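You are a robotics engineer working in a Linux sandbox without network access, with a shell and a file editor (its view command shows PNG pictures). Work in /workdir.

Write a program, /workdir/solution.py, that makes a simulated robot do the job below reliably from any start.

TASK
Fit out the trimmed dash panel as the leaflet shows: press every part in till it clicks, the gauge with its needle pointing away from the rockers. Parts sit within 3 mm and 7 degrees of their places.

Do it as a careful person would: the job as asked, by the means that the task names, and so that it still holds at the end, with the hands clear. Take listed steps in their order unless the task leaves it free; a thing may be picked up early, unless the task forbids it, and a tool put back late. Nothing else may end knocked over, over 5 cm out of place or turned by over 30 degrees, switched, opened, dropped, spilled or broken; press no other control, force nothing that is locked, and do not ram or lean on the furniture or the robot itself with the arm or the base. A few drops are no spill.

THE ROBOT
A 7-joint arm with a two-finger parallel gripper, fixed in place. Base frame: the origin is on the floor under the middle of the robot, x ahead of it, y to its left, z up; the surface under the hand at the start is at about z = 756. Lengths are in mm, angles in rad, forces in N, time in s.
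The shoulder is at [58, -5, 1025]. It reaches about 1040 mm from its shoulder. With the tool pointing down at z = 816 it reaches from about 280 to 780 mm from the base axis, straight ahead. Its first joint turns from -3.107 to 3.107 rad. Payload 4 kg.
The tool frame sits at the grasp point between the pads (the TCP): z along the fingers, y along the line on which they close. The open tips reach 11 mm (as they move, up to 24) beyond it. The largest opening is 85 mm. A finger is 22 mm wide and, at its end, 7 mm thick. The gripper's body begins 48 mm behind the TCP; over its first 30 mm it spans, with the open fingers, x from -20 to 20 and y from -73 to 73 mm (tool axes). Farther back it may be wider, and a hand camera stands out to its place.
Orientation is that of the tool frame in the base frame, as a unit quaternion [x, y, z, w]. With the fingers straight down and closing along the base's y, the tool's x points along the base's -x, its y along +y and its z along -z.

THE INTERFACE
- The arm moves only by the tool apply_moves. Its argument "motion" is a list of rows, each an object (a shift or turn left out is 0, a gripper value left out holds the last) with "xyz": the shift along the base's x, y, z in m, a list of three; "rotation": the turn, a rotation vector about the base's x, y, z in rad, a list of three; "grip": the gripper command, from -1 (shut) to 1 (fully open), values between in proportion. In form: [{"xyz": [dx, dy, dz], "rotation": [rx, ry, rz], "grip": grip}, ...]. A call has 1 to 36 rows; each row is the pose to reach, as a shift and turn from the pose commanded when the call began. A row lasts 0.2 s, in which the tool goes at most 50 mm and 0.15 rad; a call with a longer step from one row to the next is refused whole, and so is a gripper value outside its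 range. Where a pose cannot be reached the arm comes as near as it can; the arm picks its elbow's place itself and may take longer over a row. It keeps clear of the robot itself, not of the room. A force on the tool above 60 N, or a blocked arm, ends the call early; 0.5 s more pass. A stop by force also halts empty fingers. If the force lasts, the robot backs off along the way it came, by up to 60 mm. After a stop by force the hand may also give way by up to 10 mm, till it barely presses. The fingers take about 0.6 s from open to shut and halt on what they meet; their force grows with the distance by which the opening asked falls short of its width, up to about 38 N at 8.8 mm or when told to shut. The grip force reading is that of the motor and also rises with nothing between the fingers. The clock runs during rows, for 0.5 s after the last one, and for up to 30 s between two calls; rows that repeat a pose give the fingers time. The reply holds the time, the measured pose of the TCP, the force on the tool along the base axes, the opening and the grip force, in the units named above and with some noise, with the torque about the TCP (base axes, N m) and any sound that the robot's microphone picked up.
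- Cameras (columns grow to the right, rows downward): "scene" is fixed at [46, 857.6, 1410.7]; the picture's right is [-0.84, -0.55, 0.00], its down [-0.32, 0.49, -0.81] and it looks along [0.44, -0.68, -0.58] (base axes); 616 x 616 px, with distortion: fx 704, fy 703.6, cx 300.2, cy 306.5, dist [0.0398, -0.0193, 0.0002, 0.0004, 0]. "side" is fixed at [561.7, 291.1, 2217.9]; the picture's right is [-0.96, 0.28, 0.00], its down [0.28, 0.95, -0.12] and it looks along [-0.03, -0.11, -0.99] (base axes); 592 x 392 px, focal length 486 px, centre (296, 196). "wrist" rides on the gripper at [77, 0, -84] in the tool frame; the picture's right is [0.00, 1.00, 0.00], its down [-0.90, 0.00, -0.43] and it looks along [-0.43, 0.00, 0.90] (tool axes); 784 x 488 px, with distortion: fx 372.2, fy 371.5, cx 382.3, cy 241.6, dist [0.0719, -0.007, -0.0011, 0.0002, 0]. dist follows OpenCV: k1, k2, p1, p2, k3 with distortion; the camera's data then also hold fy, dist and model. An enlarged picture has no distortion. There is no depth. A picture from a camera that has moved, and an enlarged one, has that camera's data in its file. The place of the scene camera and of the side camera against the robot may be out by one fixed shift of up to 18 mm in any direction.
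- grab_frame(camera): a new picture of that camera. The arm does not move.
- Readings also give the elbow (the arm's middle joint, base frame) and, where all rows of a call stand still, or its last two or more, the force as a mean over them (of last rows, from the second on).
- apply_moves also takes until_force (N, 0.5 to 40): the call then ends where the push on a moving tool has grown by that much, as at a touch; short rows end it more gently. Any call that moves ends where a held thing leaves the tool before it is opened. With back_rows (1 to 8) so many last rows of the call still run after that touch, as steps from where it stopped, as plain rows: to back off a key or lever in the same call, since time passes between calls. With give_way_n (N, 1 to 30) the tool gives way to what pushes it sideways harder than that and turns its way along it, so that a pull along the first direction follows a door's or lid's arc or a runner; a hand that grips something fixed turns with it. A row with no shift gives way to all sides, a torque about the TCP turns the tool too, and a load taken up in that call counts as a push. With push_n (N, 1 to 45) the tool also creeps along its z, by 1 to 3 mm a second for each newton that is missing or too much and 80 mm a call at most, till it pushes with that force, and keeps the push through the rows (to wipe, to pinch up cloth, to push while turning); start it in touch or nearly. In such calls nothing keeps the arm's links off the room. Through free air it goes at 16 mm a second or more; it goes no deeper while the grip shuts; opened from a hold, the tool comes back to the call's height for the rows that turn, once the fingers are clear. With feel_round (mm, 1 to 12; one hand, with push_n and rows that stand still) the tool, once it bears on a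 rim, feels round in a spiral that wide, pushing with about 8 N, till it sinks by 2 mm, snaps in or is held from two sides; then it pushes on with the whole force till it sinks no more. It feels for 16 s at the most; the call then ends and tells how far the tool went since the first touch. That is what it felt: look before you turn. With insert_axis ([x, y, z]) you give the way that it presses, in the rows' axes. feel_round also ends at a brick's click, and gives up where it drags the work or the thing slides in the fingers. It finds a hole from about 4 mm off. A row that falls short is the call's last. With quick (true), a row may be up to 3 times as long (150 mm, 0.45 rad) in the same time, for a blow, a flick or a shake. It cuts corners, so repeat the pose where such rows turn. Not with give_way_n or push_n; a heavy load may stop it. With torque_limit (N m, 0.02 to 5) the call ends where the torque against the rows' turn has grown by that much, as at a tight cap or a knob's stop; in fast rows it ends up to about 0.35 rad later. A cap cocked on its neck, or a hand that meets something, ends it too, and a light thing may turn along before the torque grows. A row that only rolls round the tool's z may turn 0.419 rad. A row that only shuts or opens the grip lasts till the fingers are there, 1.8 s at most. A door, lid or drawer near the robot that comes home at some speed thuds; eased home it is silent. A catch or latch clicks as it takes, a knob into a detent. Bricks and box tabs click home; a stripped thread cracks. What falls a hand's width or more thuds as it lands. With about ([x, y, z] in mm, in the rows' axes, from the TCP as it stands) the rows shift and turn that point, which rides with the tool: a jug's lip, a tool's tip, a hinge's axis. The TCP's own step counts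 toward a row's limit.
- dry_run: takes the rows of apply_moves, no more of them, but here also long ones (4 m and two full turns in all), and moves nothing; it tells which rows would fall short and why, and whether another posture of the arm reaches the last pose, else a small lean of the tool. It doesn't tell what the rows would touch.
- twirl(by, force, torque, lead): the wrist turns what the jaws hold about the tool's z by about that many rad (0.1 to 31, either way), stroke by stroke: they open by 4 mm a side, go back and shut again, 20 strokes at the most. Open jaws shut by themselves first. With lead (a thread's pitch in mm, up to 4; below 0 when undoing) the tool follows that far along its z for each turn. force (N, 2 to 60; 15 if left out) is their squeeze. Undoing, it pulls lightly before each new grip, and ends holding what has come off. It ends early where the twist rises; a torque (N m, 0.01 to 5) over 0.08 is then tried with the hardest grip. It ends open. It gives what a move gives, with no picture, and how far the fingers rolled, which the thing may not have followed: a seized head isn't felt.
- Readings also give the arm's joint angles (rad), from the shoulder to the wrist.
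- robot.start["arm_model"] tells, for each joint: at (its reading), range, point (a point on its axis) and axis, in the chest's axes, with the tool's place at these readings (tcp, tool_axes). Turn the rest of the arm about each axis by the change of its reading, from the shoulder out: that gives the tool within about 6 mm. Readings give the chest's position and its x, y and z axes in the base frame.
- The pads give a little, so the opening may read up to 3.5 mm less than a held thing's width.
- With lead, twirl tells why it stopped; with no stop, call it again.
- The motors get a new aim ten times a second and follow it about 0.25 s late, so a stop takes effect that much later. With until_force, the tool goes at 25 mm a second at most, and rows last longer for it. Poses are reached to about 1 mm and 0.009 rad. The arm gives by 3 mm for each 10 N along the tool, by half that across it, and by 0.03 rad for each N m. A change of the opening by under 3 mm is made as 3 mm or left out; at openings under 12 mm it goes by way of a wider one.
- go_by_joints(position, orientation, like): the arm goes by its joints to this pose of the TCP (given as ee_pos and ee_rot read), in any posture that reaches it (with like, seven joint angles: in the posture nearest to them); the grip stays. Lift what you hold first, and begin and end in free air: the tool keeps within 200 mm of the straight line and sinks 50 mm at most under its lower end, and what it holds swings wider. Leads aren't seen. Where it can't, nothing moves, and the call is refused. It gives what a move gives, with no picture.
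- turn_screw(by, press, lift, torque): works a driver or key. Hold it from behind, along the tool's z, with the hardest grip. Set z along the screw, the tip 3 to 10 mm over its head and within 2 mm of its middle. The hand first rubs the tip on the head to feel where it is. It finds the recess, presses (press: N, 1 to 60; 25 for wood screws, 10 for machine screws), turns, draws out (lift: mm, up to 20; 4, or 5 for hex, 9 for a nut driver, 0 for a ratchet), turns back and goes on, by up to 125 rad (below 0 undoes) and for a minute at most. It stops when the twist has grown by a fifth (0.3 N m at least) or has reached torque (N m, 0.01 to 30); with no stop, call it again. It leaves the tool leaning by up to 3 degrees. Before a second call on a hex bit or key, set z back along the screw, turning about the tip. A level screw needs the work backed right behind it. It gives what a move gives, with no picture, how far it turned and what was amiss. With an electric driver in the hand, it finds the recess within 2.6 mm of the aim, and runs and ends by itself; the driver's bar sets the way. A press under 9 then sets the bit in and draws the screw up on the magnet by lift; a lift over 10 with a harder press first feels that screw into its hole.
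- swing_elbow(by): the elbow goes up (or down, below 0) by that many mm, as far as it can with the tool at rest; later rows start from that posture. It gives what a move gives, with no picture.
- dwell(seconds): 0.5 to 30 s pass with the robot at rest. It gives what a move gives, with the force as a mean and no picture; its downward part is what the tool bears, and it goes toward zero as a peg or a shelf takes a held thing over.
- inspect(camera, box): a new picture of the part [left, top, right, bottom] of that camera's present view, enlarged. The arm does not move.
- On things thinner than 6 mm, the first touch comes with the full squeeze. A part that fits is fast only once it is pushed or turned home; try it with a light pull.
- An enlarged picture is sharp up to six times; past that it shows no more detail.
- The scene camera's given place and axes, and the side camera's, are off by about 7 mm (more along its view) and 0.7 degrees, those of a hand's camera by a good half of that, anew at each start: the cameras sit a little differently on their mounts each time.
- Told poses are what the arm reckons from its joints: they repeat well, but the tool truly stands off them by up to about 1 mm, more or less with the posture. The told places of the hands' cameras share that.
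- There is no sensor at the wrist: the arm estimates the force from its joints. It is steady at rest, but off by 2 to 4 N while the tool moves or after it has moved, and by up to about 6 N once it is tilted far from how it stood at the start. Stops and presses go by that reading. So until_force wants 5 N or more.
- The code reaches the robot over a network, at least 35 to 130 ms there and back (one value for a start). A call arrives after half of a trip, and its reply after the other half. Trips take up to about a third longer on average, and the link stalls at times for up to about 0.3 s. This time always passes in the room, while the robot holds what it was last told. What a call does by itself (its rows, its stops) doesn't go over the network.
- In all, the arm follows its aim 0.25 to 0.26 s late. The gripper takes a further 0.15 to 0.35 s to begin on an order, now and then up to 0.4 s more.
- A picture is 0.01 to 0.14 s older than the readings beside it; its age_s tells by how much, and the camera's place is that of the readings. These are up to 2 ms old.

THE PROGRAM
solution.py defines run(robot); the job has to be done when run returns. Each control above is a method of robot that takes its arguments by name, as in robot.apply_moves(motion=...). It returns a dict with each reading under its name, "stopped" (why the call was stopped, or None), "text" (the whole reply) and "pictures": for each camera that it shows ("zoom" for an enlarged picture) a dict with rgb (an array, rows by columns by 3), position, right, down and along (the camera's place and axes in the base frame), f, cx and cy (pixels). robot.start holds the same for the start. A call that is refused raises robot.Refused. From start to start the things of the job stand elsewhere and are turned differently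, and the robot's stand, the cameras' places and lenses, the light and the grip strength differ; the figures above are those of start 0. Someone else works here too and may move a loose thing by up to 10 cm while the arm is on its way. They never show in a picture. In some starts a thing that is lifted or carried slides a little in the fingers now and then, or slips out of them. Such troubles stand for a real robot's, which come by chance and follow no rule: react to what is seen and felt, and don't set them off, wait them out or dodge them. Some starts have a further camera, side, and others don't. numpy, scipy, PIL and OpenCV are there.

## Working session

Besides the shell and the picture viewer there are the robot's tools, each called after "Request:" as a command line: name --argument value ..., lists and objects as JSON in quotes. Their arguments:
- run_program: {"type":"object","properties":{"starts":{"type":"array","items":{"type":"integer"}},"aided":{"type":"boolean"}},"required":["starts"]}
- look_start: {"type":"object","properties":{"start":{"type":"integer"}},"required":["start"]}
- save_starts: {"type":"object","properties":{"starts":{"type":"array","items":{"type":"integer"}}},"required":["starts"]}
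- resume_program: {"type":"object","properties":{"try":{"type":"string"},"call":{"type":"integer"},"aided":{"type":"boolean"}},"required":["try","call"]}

Start 0 reads:
t: 0.0
ee_pos: [456.8, 103.5, 1114.9]
ee_rot: [0.0, 1.0, 0.0, 0.0]
contact_force: [0.0, 0.0, 0.0]
ft_torque: [0.0, 0.0, 0.0]
gripper_width: 85.3
grip_force: 0.0
joint angles: [-0.4, 0.365, -0.974, 1.351, 0.298, 1.578, 2.602]
elbow: [189.9, -64.0, 1419.9]
chest position: [-0.0, 0.1, 1024.9]
chest axes: [[1.0, 0.0004, 0.0], [-0.0004, 1.0, 0.0], [0.0, 0.0, 1.0]]
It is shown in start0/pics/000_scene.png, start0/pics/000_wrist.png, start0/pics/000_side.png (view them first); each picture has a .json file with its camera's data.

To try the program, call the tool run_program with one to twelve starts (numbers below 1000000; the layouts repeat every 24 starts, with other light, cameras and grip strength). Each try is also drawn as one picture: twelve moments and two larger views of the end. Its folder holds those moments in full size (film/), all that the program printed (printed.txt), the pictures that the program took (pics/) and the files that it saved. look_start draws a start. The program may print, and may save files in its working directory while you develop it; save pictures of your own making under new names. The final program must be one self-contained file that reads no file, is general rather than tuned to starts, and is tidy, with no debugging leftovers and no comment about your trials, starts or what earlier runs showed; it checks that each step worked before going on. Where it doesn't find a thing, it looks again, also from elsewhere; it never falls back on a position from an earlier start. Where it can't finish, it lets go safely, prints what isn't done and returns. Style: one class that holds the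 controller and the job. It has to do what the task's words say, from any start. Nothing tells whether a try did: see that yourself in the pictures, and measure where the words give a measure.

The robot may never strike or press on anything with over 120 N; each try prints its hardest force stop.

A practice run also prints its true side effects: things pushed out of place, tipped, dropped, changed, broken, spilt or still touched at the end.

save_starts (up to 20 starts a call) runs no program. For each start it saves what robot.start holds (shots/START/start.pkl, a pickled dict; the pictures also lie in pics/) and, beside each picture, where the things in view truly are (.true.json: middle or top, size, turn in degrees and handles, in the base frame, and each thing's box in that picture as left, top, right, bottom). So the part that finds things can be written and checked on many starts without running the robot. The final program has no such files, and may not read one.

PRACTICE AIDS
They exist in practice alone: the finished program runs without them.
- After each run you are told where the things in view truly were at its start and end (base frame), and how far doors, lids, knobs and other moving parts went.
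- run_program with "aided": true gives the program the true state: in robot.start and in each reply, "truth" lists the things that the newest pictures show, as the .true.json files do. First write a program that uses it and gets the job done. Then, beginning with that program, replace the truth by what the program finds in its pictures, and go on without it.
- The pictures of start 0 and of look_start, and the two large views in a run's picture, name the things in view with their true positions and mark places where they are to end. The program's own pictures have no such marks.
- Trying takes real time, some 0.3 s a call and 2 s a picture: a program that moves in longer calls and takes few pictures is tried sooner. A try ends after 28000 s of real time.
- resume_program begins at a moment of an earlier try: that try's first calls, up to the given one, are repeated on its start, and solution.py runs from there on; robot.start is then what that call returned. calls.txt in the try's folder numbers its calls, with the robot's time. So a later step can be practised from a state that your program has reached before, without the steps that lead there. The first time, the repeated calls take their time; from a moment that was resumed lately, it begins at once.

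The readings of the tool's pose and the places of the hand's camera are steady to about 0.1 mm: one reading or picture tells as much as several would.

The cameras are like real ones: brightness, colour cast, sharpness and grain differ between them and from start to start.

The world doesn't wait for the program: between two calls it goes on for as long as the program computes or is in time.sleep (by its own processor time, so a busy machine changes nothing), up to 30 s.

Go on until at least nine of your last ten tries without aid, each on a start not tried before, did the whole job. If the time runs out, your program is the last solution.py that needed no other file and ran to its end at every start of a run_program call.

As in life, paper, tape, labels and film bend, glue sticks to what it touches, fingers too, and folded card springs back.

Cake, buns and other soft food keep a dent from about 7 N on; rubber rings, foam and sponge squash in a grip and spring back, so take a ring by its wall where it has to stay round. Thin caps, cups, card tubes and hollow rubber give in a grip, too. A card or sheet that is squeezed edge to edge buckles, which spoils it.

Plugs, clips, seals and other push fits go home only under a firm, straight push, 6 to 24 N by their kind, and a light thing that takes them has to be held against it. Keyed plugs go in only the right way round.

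```bash
cd /workdir; ls -laR . | head -50; for f in start0/pics/*.json; do echo $f; cat $f; echo; done; nproc; free -g; python3 -c "import cv2, scipy, numpy; print(cv2.__version__, scipy.__version__, numpy.__version__)"; pip list 2>/dev/null
```

```text
.:
total 16
drwxr-xr-x  4 agent agent 4096 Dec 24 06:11 .
drwxr-xr-x 22 root  root  4096 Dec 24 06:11 ..
drwxr-xr-x  2 agent agent 4096 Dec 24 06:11 pics
drwxr-xr-x  3 agent agent 4096 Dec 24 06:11 start0

./pics:
total 8
drwxr-xr-x 2 agent agent 4096 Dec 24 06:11 .
drwxr-xr-x 4 agent agent 4096 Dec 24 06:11 ..

./start0:
total 12
drwxr-xr-x 3 agent agent 4096 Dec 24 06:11 .
drwxr-xr-x 4 agent agent 4096 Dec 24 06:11 ..
drwxr-xr-x 2 agent agent 4096 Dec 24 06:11 pics

./start0/pics:
total 1288
drwxr-xr-x 2 agent agent   4096 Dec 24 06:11 .
drwxr-xr-x 3 agent agent   4096 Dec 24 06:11 ..
-rw-r--r-- 1 agent agent    273 Jan  1  1970 000_scene.json
-rw-r--r-- 1 agent agent 519921 Jan  1  1970 000_scene.png
-rw-r--r-- 1 agent agent    195 Jan  1  1970 000_side.json
-rw-r--r-- 1 agent agent 343829 Jan  1  1970 000_side.png
-rw-r--r-- 1 agent agent    272 Jan  1  1970 000_wrist.json
-rw-r--r-- 1 agent agent 432607 Jan  1  1970 000_wrist.png
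start0/pics/000_scene.json
{"position": [46.0, 857.6, 1410.7], "right": [-0.8381, -0.5456, 0.0], "down": [-0.319, 0.4901, -0.8112], "along": [0.4425, -0.6798, -0.5848], "f": 704.0, "cx": 300.2, "cy": 306.5, "fy": 703.6, "dist": [0.0398, -0.0193, 0.0002, 0.0004, 0], "model": "radial", "age_s": 0.056}
start0/pics/000_side.json
{"position": [561.7, 291.1, 2217.9], "right": [-0.9589, 0.2837, 0.0], "down": [0.2818, 0.9524, -0.1164], "along": [-0.033, -0.1116, -0.9932], "f": 486.2, "cx": 296.0, "cy": 196.0, "age_s": 0.087}
start0/pics/000_wrist.json
{"position": [381.0, 104.1, 1199.7], "right": [0.0016, 1.0, 0.0004], "down": [0.9026, -0.0017, 0.4304], "along": [0.4304, -0.0002, -0.9026], "f": 372.2, "cx": 382.3, "cy": 241.6, "fy": 371.5, "dist": [0.0719, -0.007, -0.0011, 0.0002, 0], "model": "radial", "age_s": 0.044}
2
               total        used        free      shared  buff/cache   available
Mem:               3           0           3           0           0           3
Swap:              0           0           0
4.12.0 1.16.1 2.3.5
```

View /workdir/start0/pics/000_scene.png

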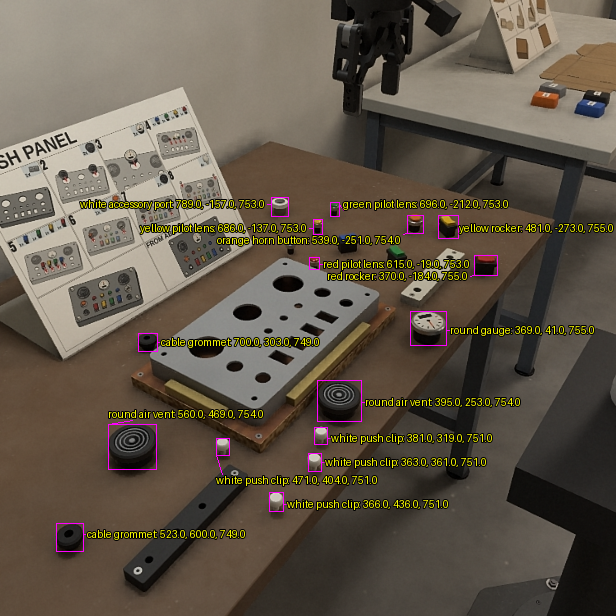

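View /workdir/start0/pics/000_wrist.png

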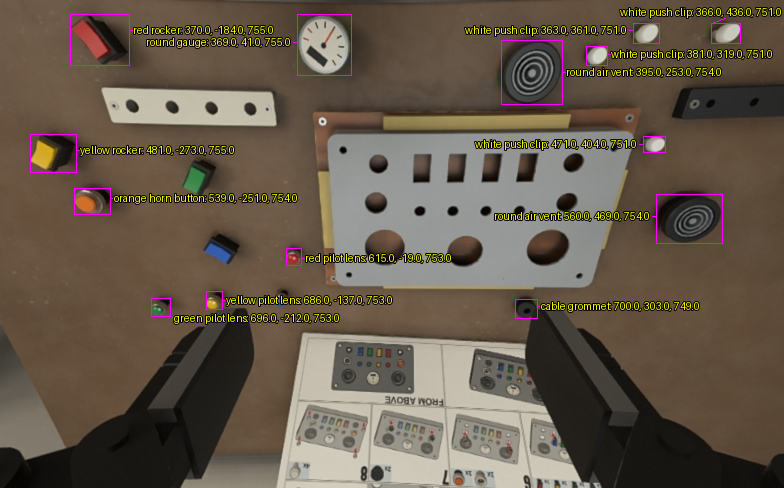

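View /workdir/start0/pics/000_side.png

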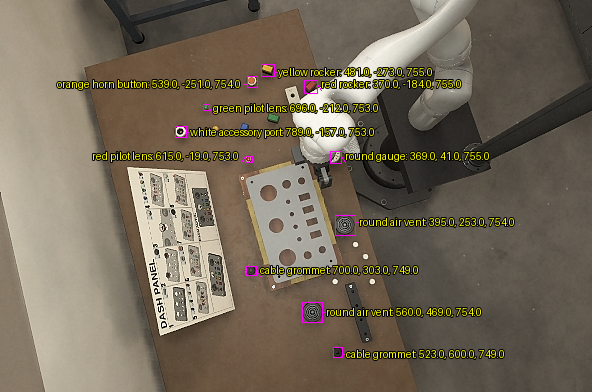

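Request:
save_starts --starts '[0,1,2,3,4,5,6,7,8,9,10,11,12,13,14,15,16,17,18,19]'

```text
shots/0: start.pkl, pics/000_scene.true.json, pics/000_wrist.true.json, pics/000_side.true.json
shots/1: start.pkl, pics/000_scene.true.json, pics/000_wrist.true.json, pics/000_side.true.json
shots/2: start.pkl, pics/000_scene.true.json, pics/000_wrist.true.json, pics/000_side.true.json
shots/3: start.pkl, pics/000_scene.true.json, pics/000_wrist.true.json, pics/000_side.true.json
shots/4: start.pkl, pics/000_scene.true.json, pics/000_wrist.true.json, pics/000_side.true.json
shots/5: start.pkl, pics/000_scene.true.json, pics/000_wrist.true.json, pics/000_side.true.json
shots/6: start.pkl, pics/000_scene.true.json, pics/000_wrist.true.json, pics/000_side.true.json
shots/7: start.pkl, pics/000_scene.true.json, pics/000_wrist.true.json, pics/000_side.true.json
shots/8: start.pkl, pics/000_scene.true.json, pics/000_wrist.true.json, pics/000_side.true.json
shots/9: start.pkl, pics/000_scene.true.json, pics/000_wrist.true.json, pics/000_side.true.json
shots/10: start.pkl, pics/000_scene.true.json, pics/000_wrist.true.json, pics/000_side.true.json
shots/11: start.pkl, pics/000_scene.true.json, pics/000_wrist.true.json, pics/000_side.true.json
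shots/12: start.pkl, pics/000_scene.true.json, pics/000_wrist.true.json, pics/000_side.true.json
shots/13: start.pkl, pics/000_scene.true.json, pics/000_wrist.true.json, pics/000_side.true.json
shots/14: start.pkl, pics/000_scene.true.json, pics/000_wrist.true.json, pics/000_side.true.json
shots/15: start.pkl, pics/000_scene.true.json, pics/000_wrist.true.json, pics/000_side.true.json
shots/16: start.pkl, pics/000_scene.true.json, pics/000_wrist.true.json, pics/000_side.true.json
shots/17: start.pkl, pics/000_scene.true.json, pics/000_wrist.true.json, pics/000_side.true.json
shots/18: start.pkl, pics/000_scene.true.json, pics/000_wrist.true.json, pics/000_side.true.json
shots/19: start.pkl, pics/000_scene.true.json, pics/000_wrist.true.json, pics/000_side.true.json
```

Request:
look_start --start 1

```text
t: 0.0
ee_pos: [528.8, -146.7, 1016.4]
ee_rot: [0.0, 1.0, 0.0, 0.0]
contact_force: [0.0, 0.0, 0.0]
ft_torque: [0.0, 0.0, 0.0]
gripper_width: 85.3
grip_force: 0.1
joint angles: [0.134, 0.517, 0.733, 1.377, -0.344, 1.377, -2.543]
elbow: [271.0, 20.9, 1389.0]
chest position: [0.2, -0.0, 1024.9]
chest axes: [[1.0, 0.0, 0.0], [0.0, 1.0, 0.0], [0.0, 0.0, 1.0]]
pictures: runs/002_start1/pics/000_scene.png, runs/002_start1/pics/000_wrist.png, runs/002_start1/pics/000_side.png
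```

```bash
cd /workdir; ls shots/0 shots/0/pics; cat shots/0/pics/000_scene.true.json; echo; python3 -c "
import pickle
d=pickle.load(open('shots/0/start.pkl','rb'))
for k,v in d.items():
    if k=='pictures':
        for c,p in v.items(): print(c,{a:(b.shape if a=='rgb' else b) for a,b in p.items()})
    else: print(k,repr(v))
"
```

```text
shots/0:
pics
start.pkl

shots/0/pics:
000_scene.json
000_scene.png
000_scene.true.json
000_side.json
000_side.png
000_side.true.json
000_wrist.json
000_wrist.png
000_wrist.true.json
{"time_s": 0.0, "things": [{"name": "round air vent", "centre": [395.0, 253.0, 754.0], "size": [58.0, 58.0, 28.0], "yaw": -174.0, "tilt": 0, "foot_top_z": [740.0, 768.0], "box": [317, 380, 361, 421]}, {"name": "round air vent", "centre": [560.0, 469.0, 754.0], "size": [58.0, 58.0, 28.0], "yaw": -127.0, "tilt": 0, "foot_top_z": [740.0, 768.0], "box": [108, 424, 156, 469]}, {"name": "round gauge", "centre": [369.0, 41.0, 755.0], "size": [52.0, 52.0, 31.0], "yaw": 52.0, "tilt": 0, "foot_top_z": [740.0, 771.0], "box": [410, 311, 446, 345]}, {"name": "orange horn button", "centre": [539.0, -251.0, 754.0], "size": [30.0, 30.0, 29.0], "yaw": 11.0, "tilt": 0, "foot_top_z": [740.0, 769.0], "box": [407, 215, 423, 233]}, {"name": "white accessory port", "centre": [789.0, -157.0, 753.0], "size": [32.0, 32.0, 27.0], "yaw": -13.0, "tilt": 0, "foot_top_z": [740.0, 767.0], "box": [271, 197, 288, 216]}, {"name": "cable grommet", "centre": [700.0, 303.0, 749.0], "size": [28.0, 28.0, 18.0], "yaw": -2.0, "tilt": 0, "foot_top_z": [740.0, 758.0], "box": [138, 333, 157, 351]}, {"name": "cable grommet", "centre": [523.0, 600.0, 749.0], "size": [28.0, 28.0, 18.0], "yaw": 111.0, "tilt": 0, "foot_top_z": [740.0, 758.0], "box": [56, 523, 83, 551]}, {"name": "white push clip", "centre":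 [366.0, 436.0, 751.0], "size": [16.0, 16.0, 22.0], "yaw": 125.0, "tilt": 0, "foot_top_z": [740.0, 762.0], "box": [269, 492, 283, 511]}, {"name": "white push clip", "centre": [471.0, 404.0, 751.0], "size": [16.0, 16.0, 22.0], "yaw": -35.0, "tilt": 0, "foot_top_z": [740.0, 762.0], "box": [216, 438, 229, 455]}, {"name": "white push clip", "centre": [381.0, 319.0, 751.0], "size": [16.0, 16.0, 22.0], "yaw": -66.0, "tilt": 0, "foot_top_z": [740.0, 762.0], "box": [314, 427, 327, 444]}, {"name": "white push clip", "centre": [363.0, 361.0, 751.0], "size": [16.0, 16.0, 22.0], "yaw": 171.0, "tilt": 0, "foot_top_z": [740.0, 762.0], "box": [308, 453, 321, 471]}, {"name": "red pilot lens", "centre": [615.0, -19.0, 753.0], "size": [18.0, 18.0, 27.0], "yaw": -42.0, "tilt": 0, "foot_top_z": [740.0, 766.0], "box": [309, 257, 319, 269]}, {"name": "red rocker", "centre": [370.0, -184.0, 755.0], "size": [22.0, 36.0, 30.0], "yaw": 119.0, "tilt": 0, "foot_top_z": [740.0, 770.0], "box": [474, 255, 497, 275]}, {"name": "yellow pilot lens", "centre": [686.0, -137.0, 753.0], "size": [18.0, 18.0, 27.0], "yaw": 132.0, "tilt": 0, "foot_top_z": [740.0, 766.0], "box": [313, 219, 322, 234]}, {"name": "yellow rocker", "centre": [481.0, -273.0, 755.0], "size": [22.0, 36.0, 30.0], "yaw": 54.0, "tilt": 0, "foot_top_z": [740.0, 770.0], "box": [438, 215, 458, 238]}, {"name": "green pilot lens", "centre": [696.0, -212.0, 753.0], "size": [18.0, 18.0, 27.0], "yaw": 43.0, "tilt": 0, "foot_top_z": [740.0, 766.0], "box": [330, 202, 339, 216]}]}
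stopped None
text 't: 0.0\nee_pos: [456.8, 103.5, 1114.9]\nee_rot: [0.0, 1.0, 0.0, 0.0]\ncontact_force: [0.0, 0.0, 0.0]\nft_torque: [0.0, 0.0, 0.0]\ngripper_width: 85.3\ngrip_force: 0.0\njoint angles: [-0.4, 0.365, -0.974, 1.351, 0.298, 1.578, 2.602]\nelbow: [189.9, -64.0, 1419.9]\nchest position: [-0.0, 0.1, 1024.9]\nchest axes: [[1.0, 0.0004, 0.0], [-0.0004, 1.0, 0.0], [0.0, 0.0, 1.0]]'
t 0.0
ee_pos [456.8, 103.5, 1114.9]
ee_rot [0.0, 1.0, 0.0, 0.0]
contact_force [0.0, 0.0, 0.0]
ft_torque [0.0, 0.0, 0.0]
gripper_width 85.3
grip_force 0.0
joint angles [-0.4, 0.365, -0.974, 1.351, 0.298, 1.578, 2.602]
elbow [189.9, -64.0, 1419.9]
chest position [-0.0, 0.1, 1024.9]
chest axes [[1.0, 0.0004, 0.0], [-0.0004, 1.0, 0.0], [0.0, 0.0, 1.0]]
scene {'position': array([  46. ,  857.6, 1410.7]), 'right': array([-0.8381, -0.5456,  0.    ]), 'down': array([-0.319 ,  0.4901, -0.8112]), 'along': array([ 0.4425, -0.6798, -0.5848]), 'f': 704.0, 'cx': 300.2, 'cy': 306.5, 'fy': 703.6, 'dist': array([ 0.0398, -0.0193,  0.0002,  0.0004,  0.    ]), 'model': 'radial', 'age_s': 0.056, 'rgb': (616, 616, 3)}
wrist {'position': array([ 381. ,  104.1, 1199.7]), 'right': array([1.6e-03, 1.0e+00, 4.0e-04]), 'down': array([ 0.9026, -0.0017,  0.4304]), 'along': array([ 4.304e-01, -2.000e-04, -9.026e-01]), 'f': 372.2, 'cx': 382.3, 'cy': 241.6, 'fy': 371.5, 'dist': array([ 0.0719, -0.007 , -0.0011,  0.0002,  0.    ]), 'model': 'radial', 'age_s': 0.044, 'rgb': (488, 784, 3)}
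side {'position': array([ 561.7,  291.1, 2217.9]), 'right': array([-0.9589,  0.2837,  0.    ]), 'down': array([ 0.2818,  0.9524, -0.1164]), 'along': array([-0.033 , -0.1116, -0.9932]), 'f': 486.2, 'cx': 296.0, 'cy': 196.0, 'age_s': 0.087, 'rgb': (392, 592, 3)}
arm_model {'at': [-0.39898, 0.36408, -0.97302, 1.35054, 0.2988, 1.57848, 2.60141], 'range': [[-3.05433, 3.05433], [-2.19911, 2.19911], [-3.05433, 3.05433], [0.03491, 2.53073], [-3.05433, 3.05433], [-2.04204, 2.04204], [-3.05433, 3.05433]], 'point': [[60.0, 0.0, -128.4], [57.9, -5.0, 0.0], [124.5, -39.9, 196.6], [190.4, -63.8, 395.1], [366.0, 48.4, 398.7], [456.8, 103.0, 399.6], [456.9, 103.2, 232.2]], 'axis': [[0.0, 0.0, 1.0], [0.3886, 0.9214, 0.0], [-0.3281, 0.1384, -0.9344], [-0.4931, 0.8187, 0.2944], [-0.858, -0.5137, -0.0085], [-0.5137, 0.858, 0.0], [-0.0007, -0.0004, 1.0]], 'slides': [False, False, False, False, False, False, False], 'tcp': [457.0, 103.3, 90.1], 'tool_axes': [[-1.0, 0.0006, -0.0007], [0.0006, 1.0, 0.0004], [0.0007, 0.0004, -1.0]]}
```

Request:
save_starts --starts '[20,21,22,23,24,25,26,27,28,29,30,31,32,33,34,35,36,37,38,39]'

```text
shots/20: start.pkl, pics/000_scene.true.json, pics/000_wrist.true.json, pics/000_side.true.json
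shots/21: start.pkl, pics/000_scene.true.json, pics/000_wrist.true.json, pics/000_side.true.json
shots/22: start.pkl, pics/000_scene.true.json, pics/000_wrist.true.json, pics/000_side.true.json
shots/23: start.pkl, pics/000_scene.true.json, pics/000_wrist.true.json, pics/000_side.true.json
shots/24: start.pkl, pics/000_scene.true.json, pics/000_wrist.true.json, pics/000_side.true.json
shots/25: start.pkl, pics/000_scene.true.json, pics/000_wrist.true.json, pics/000_side.true.json
shots/26: start.pkl, pics/000_scene.true.json, pics/000_wrist.true.json, pics/000_side.true.json
shots/27: start.pkl, pics/000_scene.true.json, pics/000_wrist.true.json, pics/000_side.true.json
shots/28: start.pkl, pics/000_scene.true.json, pics/000_wrist.true.json, pics/000_side.true.json
shots/29: start.pkl, pics/000_scene.true.json, pics/000_wrist.true.json, pics/000_side.true.json
shots/30: start.pkl, pics/000_scene.true.json, pics/000_wrist.true.json, pics/000_side.true.json
shots/31: start.pkl, pics/000_scene.true.json, pics/000_wrist.true.json, pics/000_side.true.json
shots/32: start.pkl, pics/000_scene.true.json, pics/000_wrist.true.json, pics/000_side.true.json
shots/33: start.pkl, pics/000_scene.true.json, pics/000_wrist.true.json, pics/000_side.true.json
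shots/34: start.pkl, pics/000_scene.true.json, pics/000_wrist.true.json, pics/000_side.true.json
shots/35: start.pkl, pics/000_scene.true.json, pics/000_wrist.true.json, pics/000_side.true.json
shots/36: start.pkl, pics/000_scene.true.json, pics/000_wrist.true.json, pics/000_side.true.json
shots/37: start.pkl, pics/000_scene.true.json, pics/000_wrist.true.json, pics/000_side.true.json
shots/38: start.pkl, pics/000_scene.true.json, pics/000_wrist.true.json, pics/000_side.true.json
shots/39: start.pkl, pics/000_scene.true.json, pics/000_wrist.true.json, pics/000_side.true.json
```

View /workdir/runs/002_start1/pics/000_scene.png

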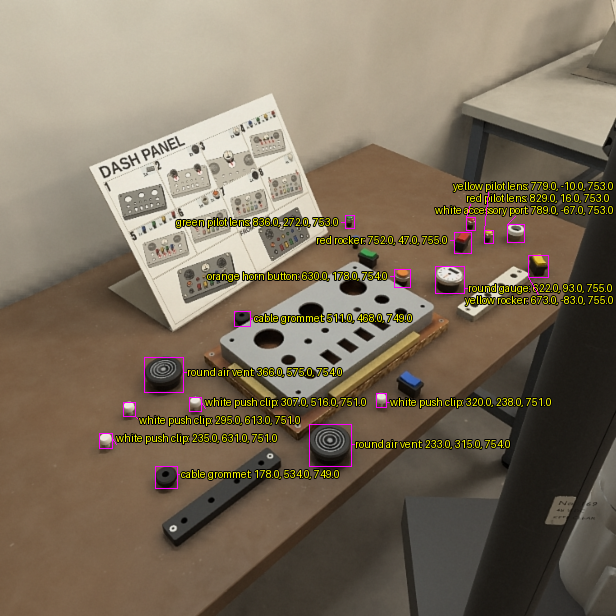

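```bash
cd /workdir; mkdir -p tmp; cat > mont.py <<'E'
import pickle,cv2,numpy as np,sys
def mont(ims,cols):
    h=max(i.shape[0] for i in ims); w=max(i.shape[1] for i in ims)
    rows=(len(ims)+cols-1)//cols
    M=np.zeros((rows*h,cols*w,3),np.uint8)
    for k,i in enumerate(ims):
        M[k//cols*h:k//cols*h+i.shape[0],k%cols*w:k%cols*w+i.shape[1]]=i
    return M
if __name__=='__main__':
  for cam in ['scene','wrist']:
    for b in range(0,24,6):
        ims=[]
        for s in range(b,b+6):
            d=pickle.load(open(f'shots/{s}/start.pkl','rb'))
            im=d['pictures'][cam]['rgb'][...,::-1].copy()
            cv2.putText(im,str(s),(5,25),0,1,(0,255,255),2)
            ims.append(im)
        cv2.imwrite(f'tmp/m_{cam}_{b}.png',mont(ims,3 if cam=='scene' else 2))
  for s in range(40):
    d=pickle.load(open(f'shots/{s}/start.pkl','rb'))
    p=d['pictures']
    print(s,d['ee_pos'],d['ee_rot'],list(p),p['scene']['position'],p['scene']['f'],p['scene']['rgb'].shape,p['wrist']['f'],p['wrist']['rgb'].shape,d['chest position'],d['joint angles'])
E
python3 mont.py
```

```text
0 [456.8, 103.5, 1114.9] [0.0, 1.0, 0.0, 0.0] ['scene', 'wrist', 'side'] [  46.   857.6 1410.7] 704.0 (616, 616, 3) 372.2 (488, 784, 3) [-0.0, 0.1, 1024.9] [-0.4, 0.365, -0.974, 1.351, 0.298, 1.578, 2.602]
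1 [528.8, -146.7, 1016.4] [0.0, 1.0, 0.0, 0.0] ['scene', 'wrist', 'side'] [-317.2  323.6 1464.9] 623.7 (616, 616, 3) 372.2 (488, 784, 3) [0.2, -0.0, 1024.9] [0.134, 0.517, 0.733, 1.377, -0.344, 1.377, -2.543]
2 [305.8, 343.4, 1024.7] [0.0, 1.0, 0.0, 0.0] ['scene', 'wrist', 'side'] [-532.6  592.5 1484. ] 779.3 (616, 616, 3) 372.2 (488, 784, 3) [0.0, 0.0, 1024.7] [0.922, 0.295, -0.035, 1.578, 0.01, 1.269, 2.185]
3 [156.0, 432.6, 1046.2] [0.001, 1.0, 0.0, 0.001] ['scene', 'wrist', 'side'] [-390.9  873.5 1284.3] 656.1 (616, 616, 3) 372.2 (488, 784, 3) [0.0, -0.2, 1024.9] [1.288, 0.332, -0.089, 1.456, 0.031, 1.354, 1.761]
4 [408.5, 129.4, 1060.0] [-0.001, 1.0, -0.001, 0.001] ['scene', 'wrist', 'side'] [ 241.8 1223.  1660.1] 810.7 (616, 616, 3) 372.2 (488, 784, 3) [0.0, -0.1, 1024.6] [-0.4, 0.274, -0.97, 1.621, 0.232, 1.367, 2.543]
5 [315.5, -334.5, 1068.8] [0.0, 1.0, 0.0, 0.0] ['scene', 'wrist', 'side'] [ 612.   649.4 1850.4] 824.3 (616, 616, 3) 372.2 (488, 784, 3) [0.0, -0.2, 1024.8] [-0.88, 0.265, 0.056, 1.473, -0.014, 1.403, -2.206]
6 [309.7, 313.9, 1084.0] [0.0, 1.0, 0.001, 0.0] ['scene', 'wrist', 'side'] [ 484.6 -437.4 1679.1] 567.3 (616, 616, 3) 372.2 (488, 784, 3) [0.1, -0.1, 1024.9] [0.89, 0.213, -0.007, 1.492, 0.002, 1.433, 2.244]
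7 [282.2, 363.1, 1084.4] [0.0, 1.0, 0.001, 0.0] ['scene', 'wrist', 'side'] [-454.7  391.1 1547.4] 737.3 (616, 616, 3) 372.2 (488, 784, 3) [-0.1, 0.0, 1024.7] [1.012, 0.272, -0.007, 1.414, 0.0, 1.454, 2.122]
8 [98.6, 362.9, 1089.6] [0.001, 1.0, 0.0, 0.0] ['scene', 'wrist', 'side'] [-716.6  723.  1370. ] 831.3 (616, 616, 3) 372.2 (488, 784, 3) [0.1, 0.1, 1024.8] [1.457, 0.127, -0.003, 1.581, 0.0, 1.433, 1.679]
9 [525.8, 152.1, 1094.2] [0.0, 1.0, 0.001, 0.001] ['scene', 'wrist', 'side'] [ 109.1 -553.3 1673.5] 533.0 (616, 616, 3) 372.2 (488, 784, 3) [0.2, 0.1, 1024.8] [-0.07, 0.517, -0.709, 1.134, 0.326, 1.597, 2.58]
10 [439.7, 134.0, 1103.9] [-0.001, 1.0, 0.0, 0.001] ['scene', 'wrist', 'side'] [-483.   454.7 1912. ] 831.3 (616, 616, 3) 372.2 (488, 784, 3) [0.0, -0.1, 1024.9] [-0.44, 0.431, -1.208, 1.405, 0.401, 1.574, 2.41]
11 [519.6, 158.4, 1087.9] [0.0, 1.0, 0.0, 0.0] ['scene', 'wrist', 'side'] [-232.4  382.7 1615.2] 726.0 (616, 616, 3) 372.2 (488, 784, 3) [0.0, -0.0, 1024.9] [-0.084, 0.52, -0.756, 1.168, 0.347, 1.58, 2.543]
12 [478.5, 258.1, 1021.1] [0.0, 1.0, 0.0, 0.0] ['scene', 'wrist', 'side'] [ 906.4 -490.1 1884.3] 831.3 (616, 616, 3) 372.2 (488, 784, 3) [-0.1, 0.1, 1024.7] [0.38, 0.475, -0.276, 1.339, 0.127, 1.346, 2.487]
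13 [453.4, 75.3, 1079.7] [0.0, 1.0, 0.0, 0.0] ['scene', 'wrist', 'side'] [-478.3  594.6 1420.2] 623.9 (616, 616, 3) 372.2 (488, 784, 3) [0.0, 0.1, 1025.1] [-0.583, 0.414, -1.148, 1.48, 0.377, 1.489, 2.578]
14 [359.0, 322.6, 1012.9] [0.0, 1.0, 0.0, 0.0] ['scene', 'wrist', 'side'] [-474.8  528.6 1475.3] 629.4 (616, 616, 3) 372.2 (488, 784, 3) [-0.2, 0.0, 1024.8] [0.831, 0.342, 0.014, 1.548, -0.005, 1.251, 2.327]
15 [455.2, 150.6, 1083.3] [-0.001, 1.0, 0.0, 0.0] ['scene', 'wrist', 'side'] [-394.9  317.2 1529.7] 665.7 (616, 616, 3) 372.2 (488, 784, 3) [0.1, 0.1, 1024.7] [-0.269, 0.41, -0.963, 1.401, 0.333, 1.501, 2.464]
16 [475.5, 31.7, 1074.9] [0.0, 1.0, 0.0, 0.0] ['scene', 'wrist', 'side'] [  93.5  711.5 1557.3] 585.7 (616, 616, 3) 372.2 (488, 784, 3) [0.1, -0.0, 1024.8] [-0.63, 0.44, -1.087, 1.445, 0.387, 1.487, 2.695]
17 [271.1, 260.8, 1118.0] [0.0, 1.0, 0.0, 0.0] ['scene', 'wrist', 'side'] [ 895.2 -761.6 1763. ] 793.6 (616, 616, 3) 372.2 (488, 784, 3) [0.1, 0.0, 1024.7] [0.878, 0.052, -0.01, 1.574, 0.0, 1.515, 2.255]
18 [436.8, -143.4, 1072.7] [0.0, 1.0, 0.0, 0.0] ['scene', 'wrist', 'side'] [  48.3  782.7 1555.3] 624.2 (616, 616, 3) 372.2 (488, 784, 3) [0.1, -0.1, 1024.8] [-0.049, 0.227, 0.41, 1.527, -0.091, 1.407, -2.677]
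19 [419.5, 345.4, 1072.4] [0.0, 1.0, 0.0, 0.0] ['scene', 'wrist', 'side'] [ 743.7 -765.3 1766.9] 814.9 (616, 616, 3) 372.2 (488, 784, 3) [-0.2, 0.1, 1024.8] [0.749, 0.456, -0.023, 1.182, 0.01, 1.503, 2.372]
20 [459.7, -22.7, 1110.6] [0.0, 1.0, 0.001, 0.001] ['scene', 'wrist', 'side'] [-317.7  441.2 1556.8] 612.9 (616, 616, 3) 372.2 (488, 784, 3) [-0.0, 0.1, 1024.8] [2.176, -0.719, 1.37, 1.445, 0.723, 1.794, 2.466]
21 [460.0, 8.1, 1085.2] [0.0, 1.0, 0.0, 0.0] ['scene', 'wrist', 'side'] [-451.   556.7 1494.3] 670.9 (616, 616, 3) 372.2 (488, 784, 3) [-0.0, 0.1, 1024.7] [-0.831, 0.663, -1.592, 1.464, 0.667, 1.669, 2.449]
22 [422.9, 182.4, 1064.1] [0.001, 1.0, 0.001, 0.001] ['scene', 'wrist', 'side'] [-231.1  409.1 1539.5] 654.1 (616, 616, 3) 372.2 (488, 784, 3) [0.2, -0.0, 1024.8] [0.019, 0.286, -0.593, 1.517, 0.161, 1.388, 2.517]
23 [360.2, 284.3, 1017.6] [0.0, 1.0, 0.0, 0.0] ['scene', 'wrist', 'side'] [ 760.8 -435.2 1544.4] 596.4 (616, 616, 3) 372.2 (488, 784, 3) [-0.1, 0.0, 1024.8] [0.684, 0.283, -0.094, 1.62, 0.028, 1.241, 2.358]
24 [458.2, -38.4, 1089.9] [-0.001, 1.0, 0.0, -0.001] ['scene', 'wrist', 'side'] [  38.   812.6 1464.7] 692.5 (616, 616, 3) 372.2 (488, 784, 3) [-0.1, -0.2, 1024.9] [2.135, -0.752, 1.367, 1.504, 0.749, 1.759, 2.473]
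25 [498.5, -63.9, 1062.3] [0.0, 1.0, 0.0, 0.0] ['scene', 'wrist', 'side'] [-580.9  500.7 1652.3] 831.3 (616, 616, 3) 372.2 (488, 784, 3) [-0.0, -0.1, 1024.8] [0.227, 0.34, 0.541, 1.431, -0.175, 1.419, -2.827]
26 [173.6, 425.4, 1052.7] [0.0, 1.0, 0.0, 0.0] ['scene', 'wrist', 'side'] [ 602.3 -505.9 1436.4] 672.9 (616, 616, 3) 372.2 (488, 784, 3) [0.0, -0.2, 1024.7] [1.316, 0.319, 0.014, 1.449, -0.005, 1.374, 1.84]
27 [109.9, 360.3, 1097.6] [0.0, 1.0, -0.001, 0.0] ['scene', 'wrist', 'side'] [  563.7 -1004.4  2064.1] 831.3 (616, 616, 3) 372.2 (488, 784, 3) [0.1, -0.1, 1024.9] [1.405, 0.124, -0.028, 1.559, 0.003, 1.461, 1.707]
28 [446.1, 121.0, 1109.5] [0.0, 1.0, 0.0, 0.0] ['scene', 'wrist', 'side'] [ 276.5  888.7 1529. ] 563.8 (616, 616, 3) 372.2 (488, 784, 3) [-0.1, -0.1, 1024.9] [-0.367, 0.351, -0.976, 1.384, 0.288, 1.555, 2.559]
29 [489.4, -236.9, 1060.6] [-0.001, 1.0, 0.0, 0.0] ['scene', 'wrist', 'side'] [-869.8 -608.4 1567. ] 664.8 (616, 616, 3) 372.2 (488, 784, 3) [-0.1, 0.0, 1024.8] [-0.145, 0.469, 0.609, 1.265, -0.262, 1.484, -2.416]
30 [447.1, 286.6, 1038.6] [0.0, 1.0, 0.0, 0.0] ['scene', 'wrist', 'side'] [-239.8  631.6 1535. ] 616.9 (616, 616, 3) 372.2 (488, 784, 3) [-0.0, 0.0, 1024.8] [0.513, 0.435, -0.192, 1.333, 0.082, 1.381, 2.438]
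31 [243.3, 393.5, 1059.3] [0.0, 1.0, 0.0, -0.001] ['scene', 'wrist', 'side'] [-439.9  383.3 1568.4] 732.5 (616, 616, 3) 372.2 (488, 784, 3) [0.1, 0.1, 1024.9] [1.103, 0.304, -0.038, 1.452, 0.01, 1.388, 2.0]
32 [309.9, 320.2, 1121.0] [0.001, 1.0, 0.0, 0.0] ['scene', 'wrist', 'side'] [-492.5  399.4 1183.6] 637.5 (616, 616, 3) 372.2 (488, 784, 3) [0.1, 0.1, 1024.8] [0.932, 0.22, 0.037, 1.367, -0.009, 1.555, 2.244]
33 [446.0, 111.9, 1071.3] [-0.001, 1.0, 0.0, 0.0] ['scene', 'wrist', 'side'] [ -67.4  743.5 1432.3] 627.3 (616, 616, 3) 372.2 (488, 784, 3) [0.0, 0.1, 1024.8] [-0.49, 0.426, -1.154, 1.499, 0.389, 1.47, 2.473]
34 [444.5, -116.8, 1040.9] [0.0, 1.0, 0.0, 0.0] ['scene', 'wrist', 'side'] [-219.3  406.5 1681.6] 666.7 (616, 616, 3) 372.2 (488, 784, 3) [-0.1, -0.1, 1024.8] [0.164, 0.255, 0.6, 1.618, -0.148, 1.314, -2.683]
35 [184.9, 327.6, 1118.1] [0.0, 1.0, 0.0, 0.0] ['scene', 'wrist', 'side'] [ 796.  -407.2 1600.4] 625.8 (616, 616, 3) 372.2 (488, 784, 3) [0.0, 0.2, 1024.7] [1.203, 0.087, -0.002, 1.536, 0.0, 1.518, 1.939]
36 [108.7, 432.5, 1017.1] [0.0, 1.0, 0.0, 0.0] ['scene', 'wrist', 'side'] [ 728.1 -187.7 1724.3] 577.3 (616, 616, 3) 372.2 (488, 784, 3) [0.1, 0.1, 1024.7] [1.422, 0.33, -0.045, 1.552, 0.016, 1.26, 1.672]
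37 [246.7, 345.8, 1112.4] [0.0, 1.0, 0.0, 0.0] ['scene', 'wrist', 'side'] [-758.4  547.7 1666. ] 831.3 (616, 616, 3) 372.2 (488, 784, 3) [-0.1, -0.1, 1024.9] [1.03, 0.19, -0.052, 1.433, 0.01, 1.518, 2.059]
38 [146.5, 435.5, 1069.0] [0.0, 1.0, -0.001, -0.001] ['scene', 'wrist', 'side'] [ 440.6 -651.4 1784.4] 831.3 (616, 616, 3) 372.2 (488, 784, 3) [-0.1, 0.2, 1024.7] [1.41, 0.321, 0.056, 1.395, -0.019, 1.428, 1.787]
39 [410.0, 182.4, 1096.5] [0.0, 1.0, 0.0, 0.0] ['scene', 'wrist', 'side'] [-693.5  556.8 1688.5] 823.3 (616, 616, 3) 372.2 (488, 784, 3) [-0.1, 0.0, 1024.8] [0.007, 0.248, -0.618, 1.459, 0.143, 1.48, 2.519]
```

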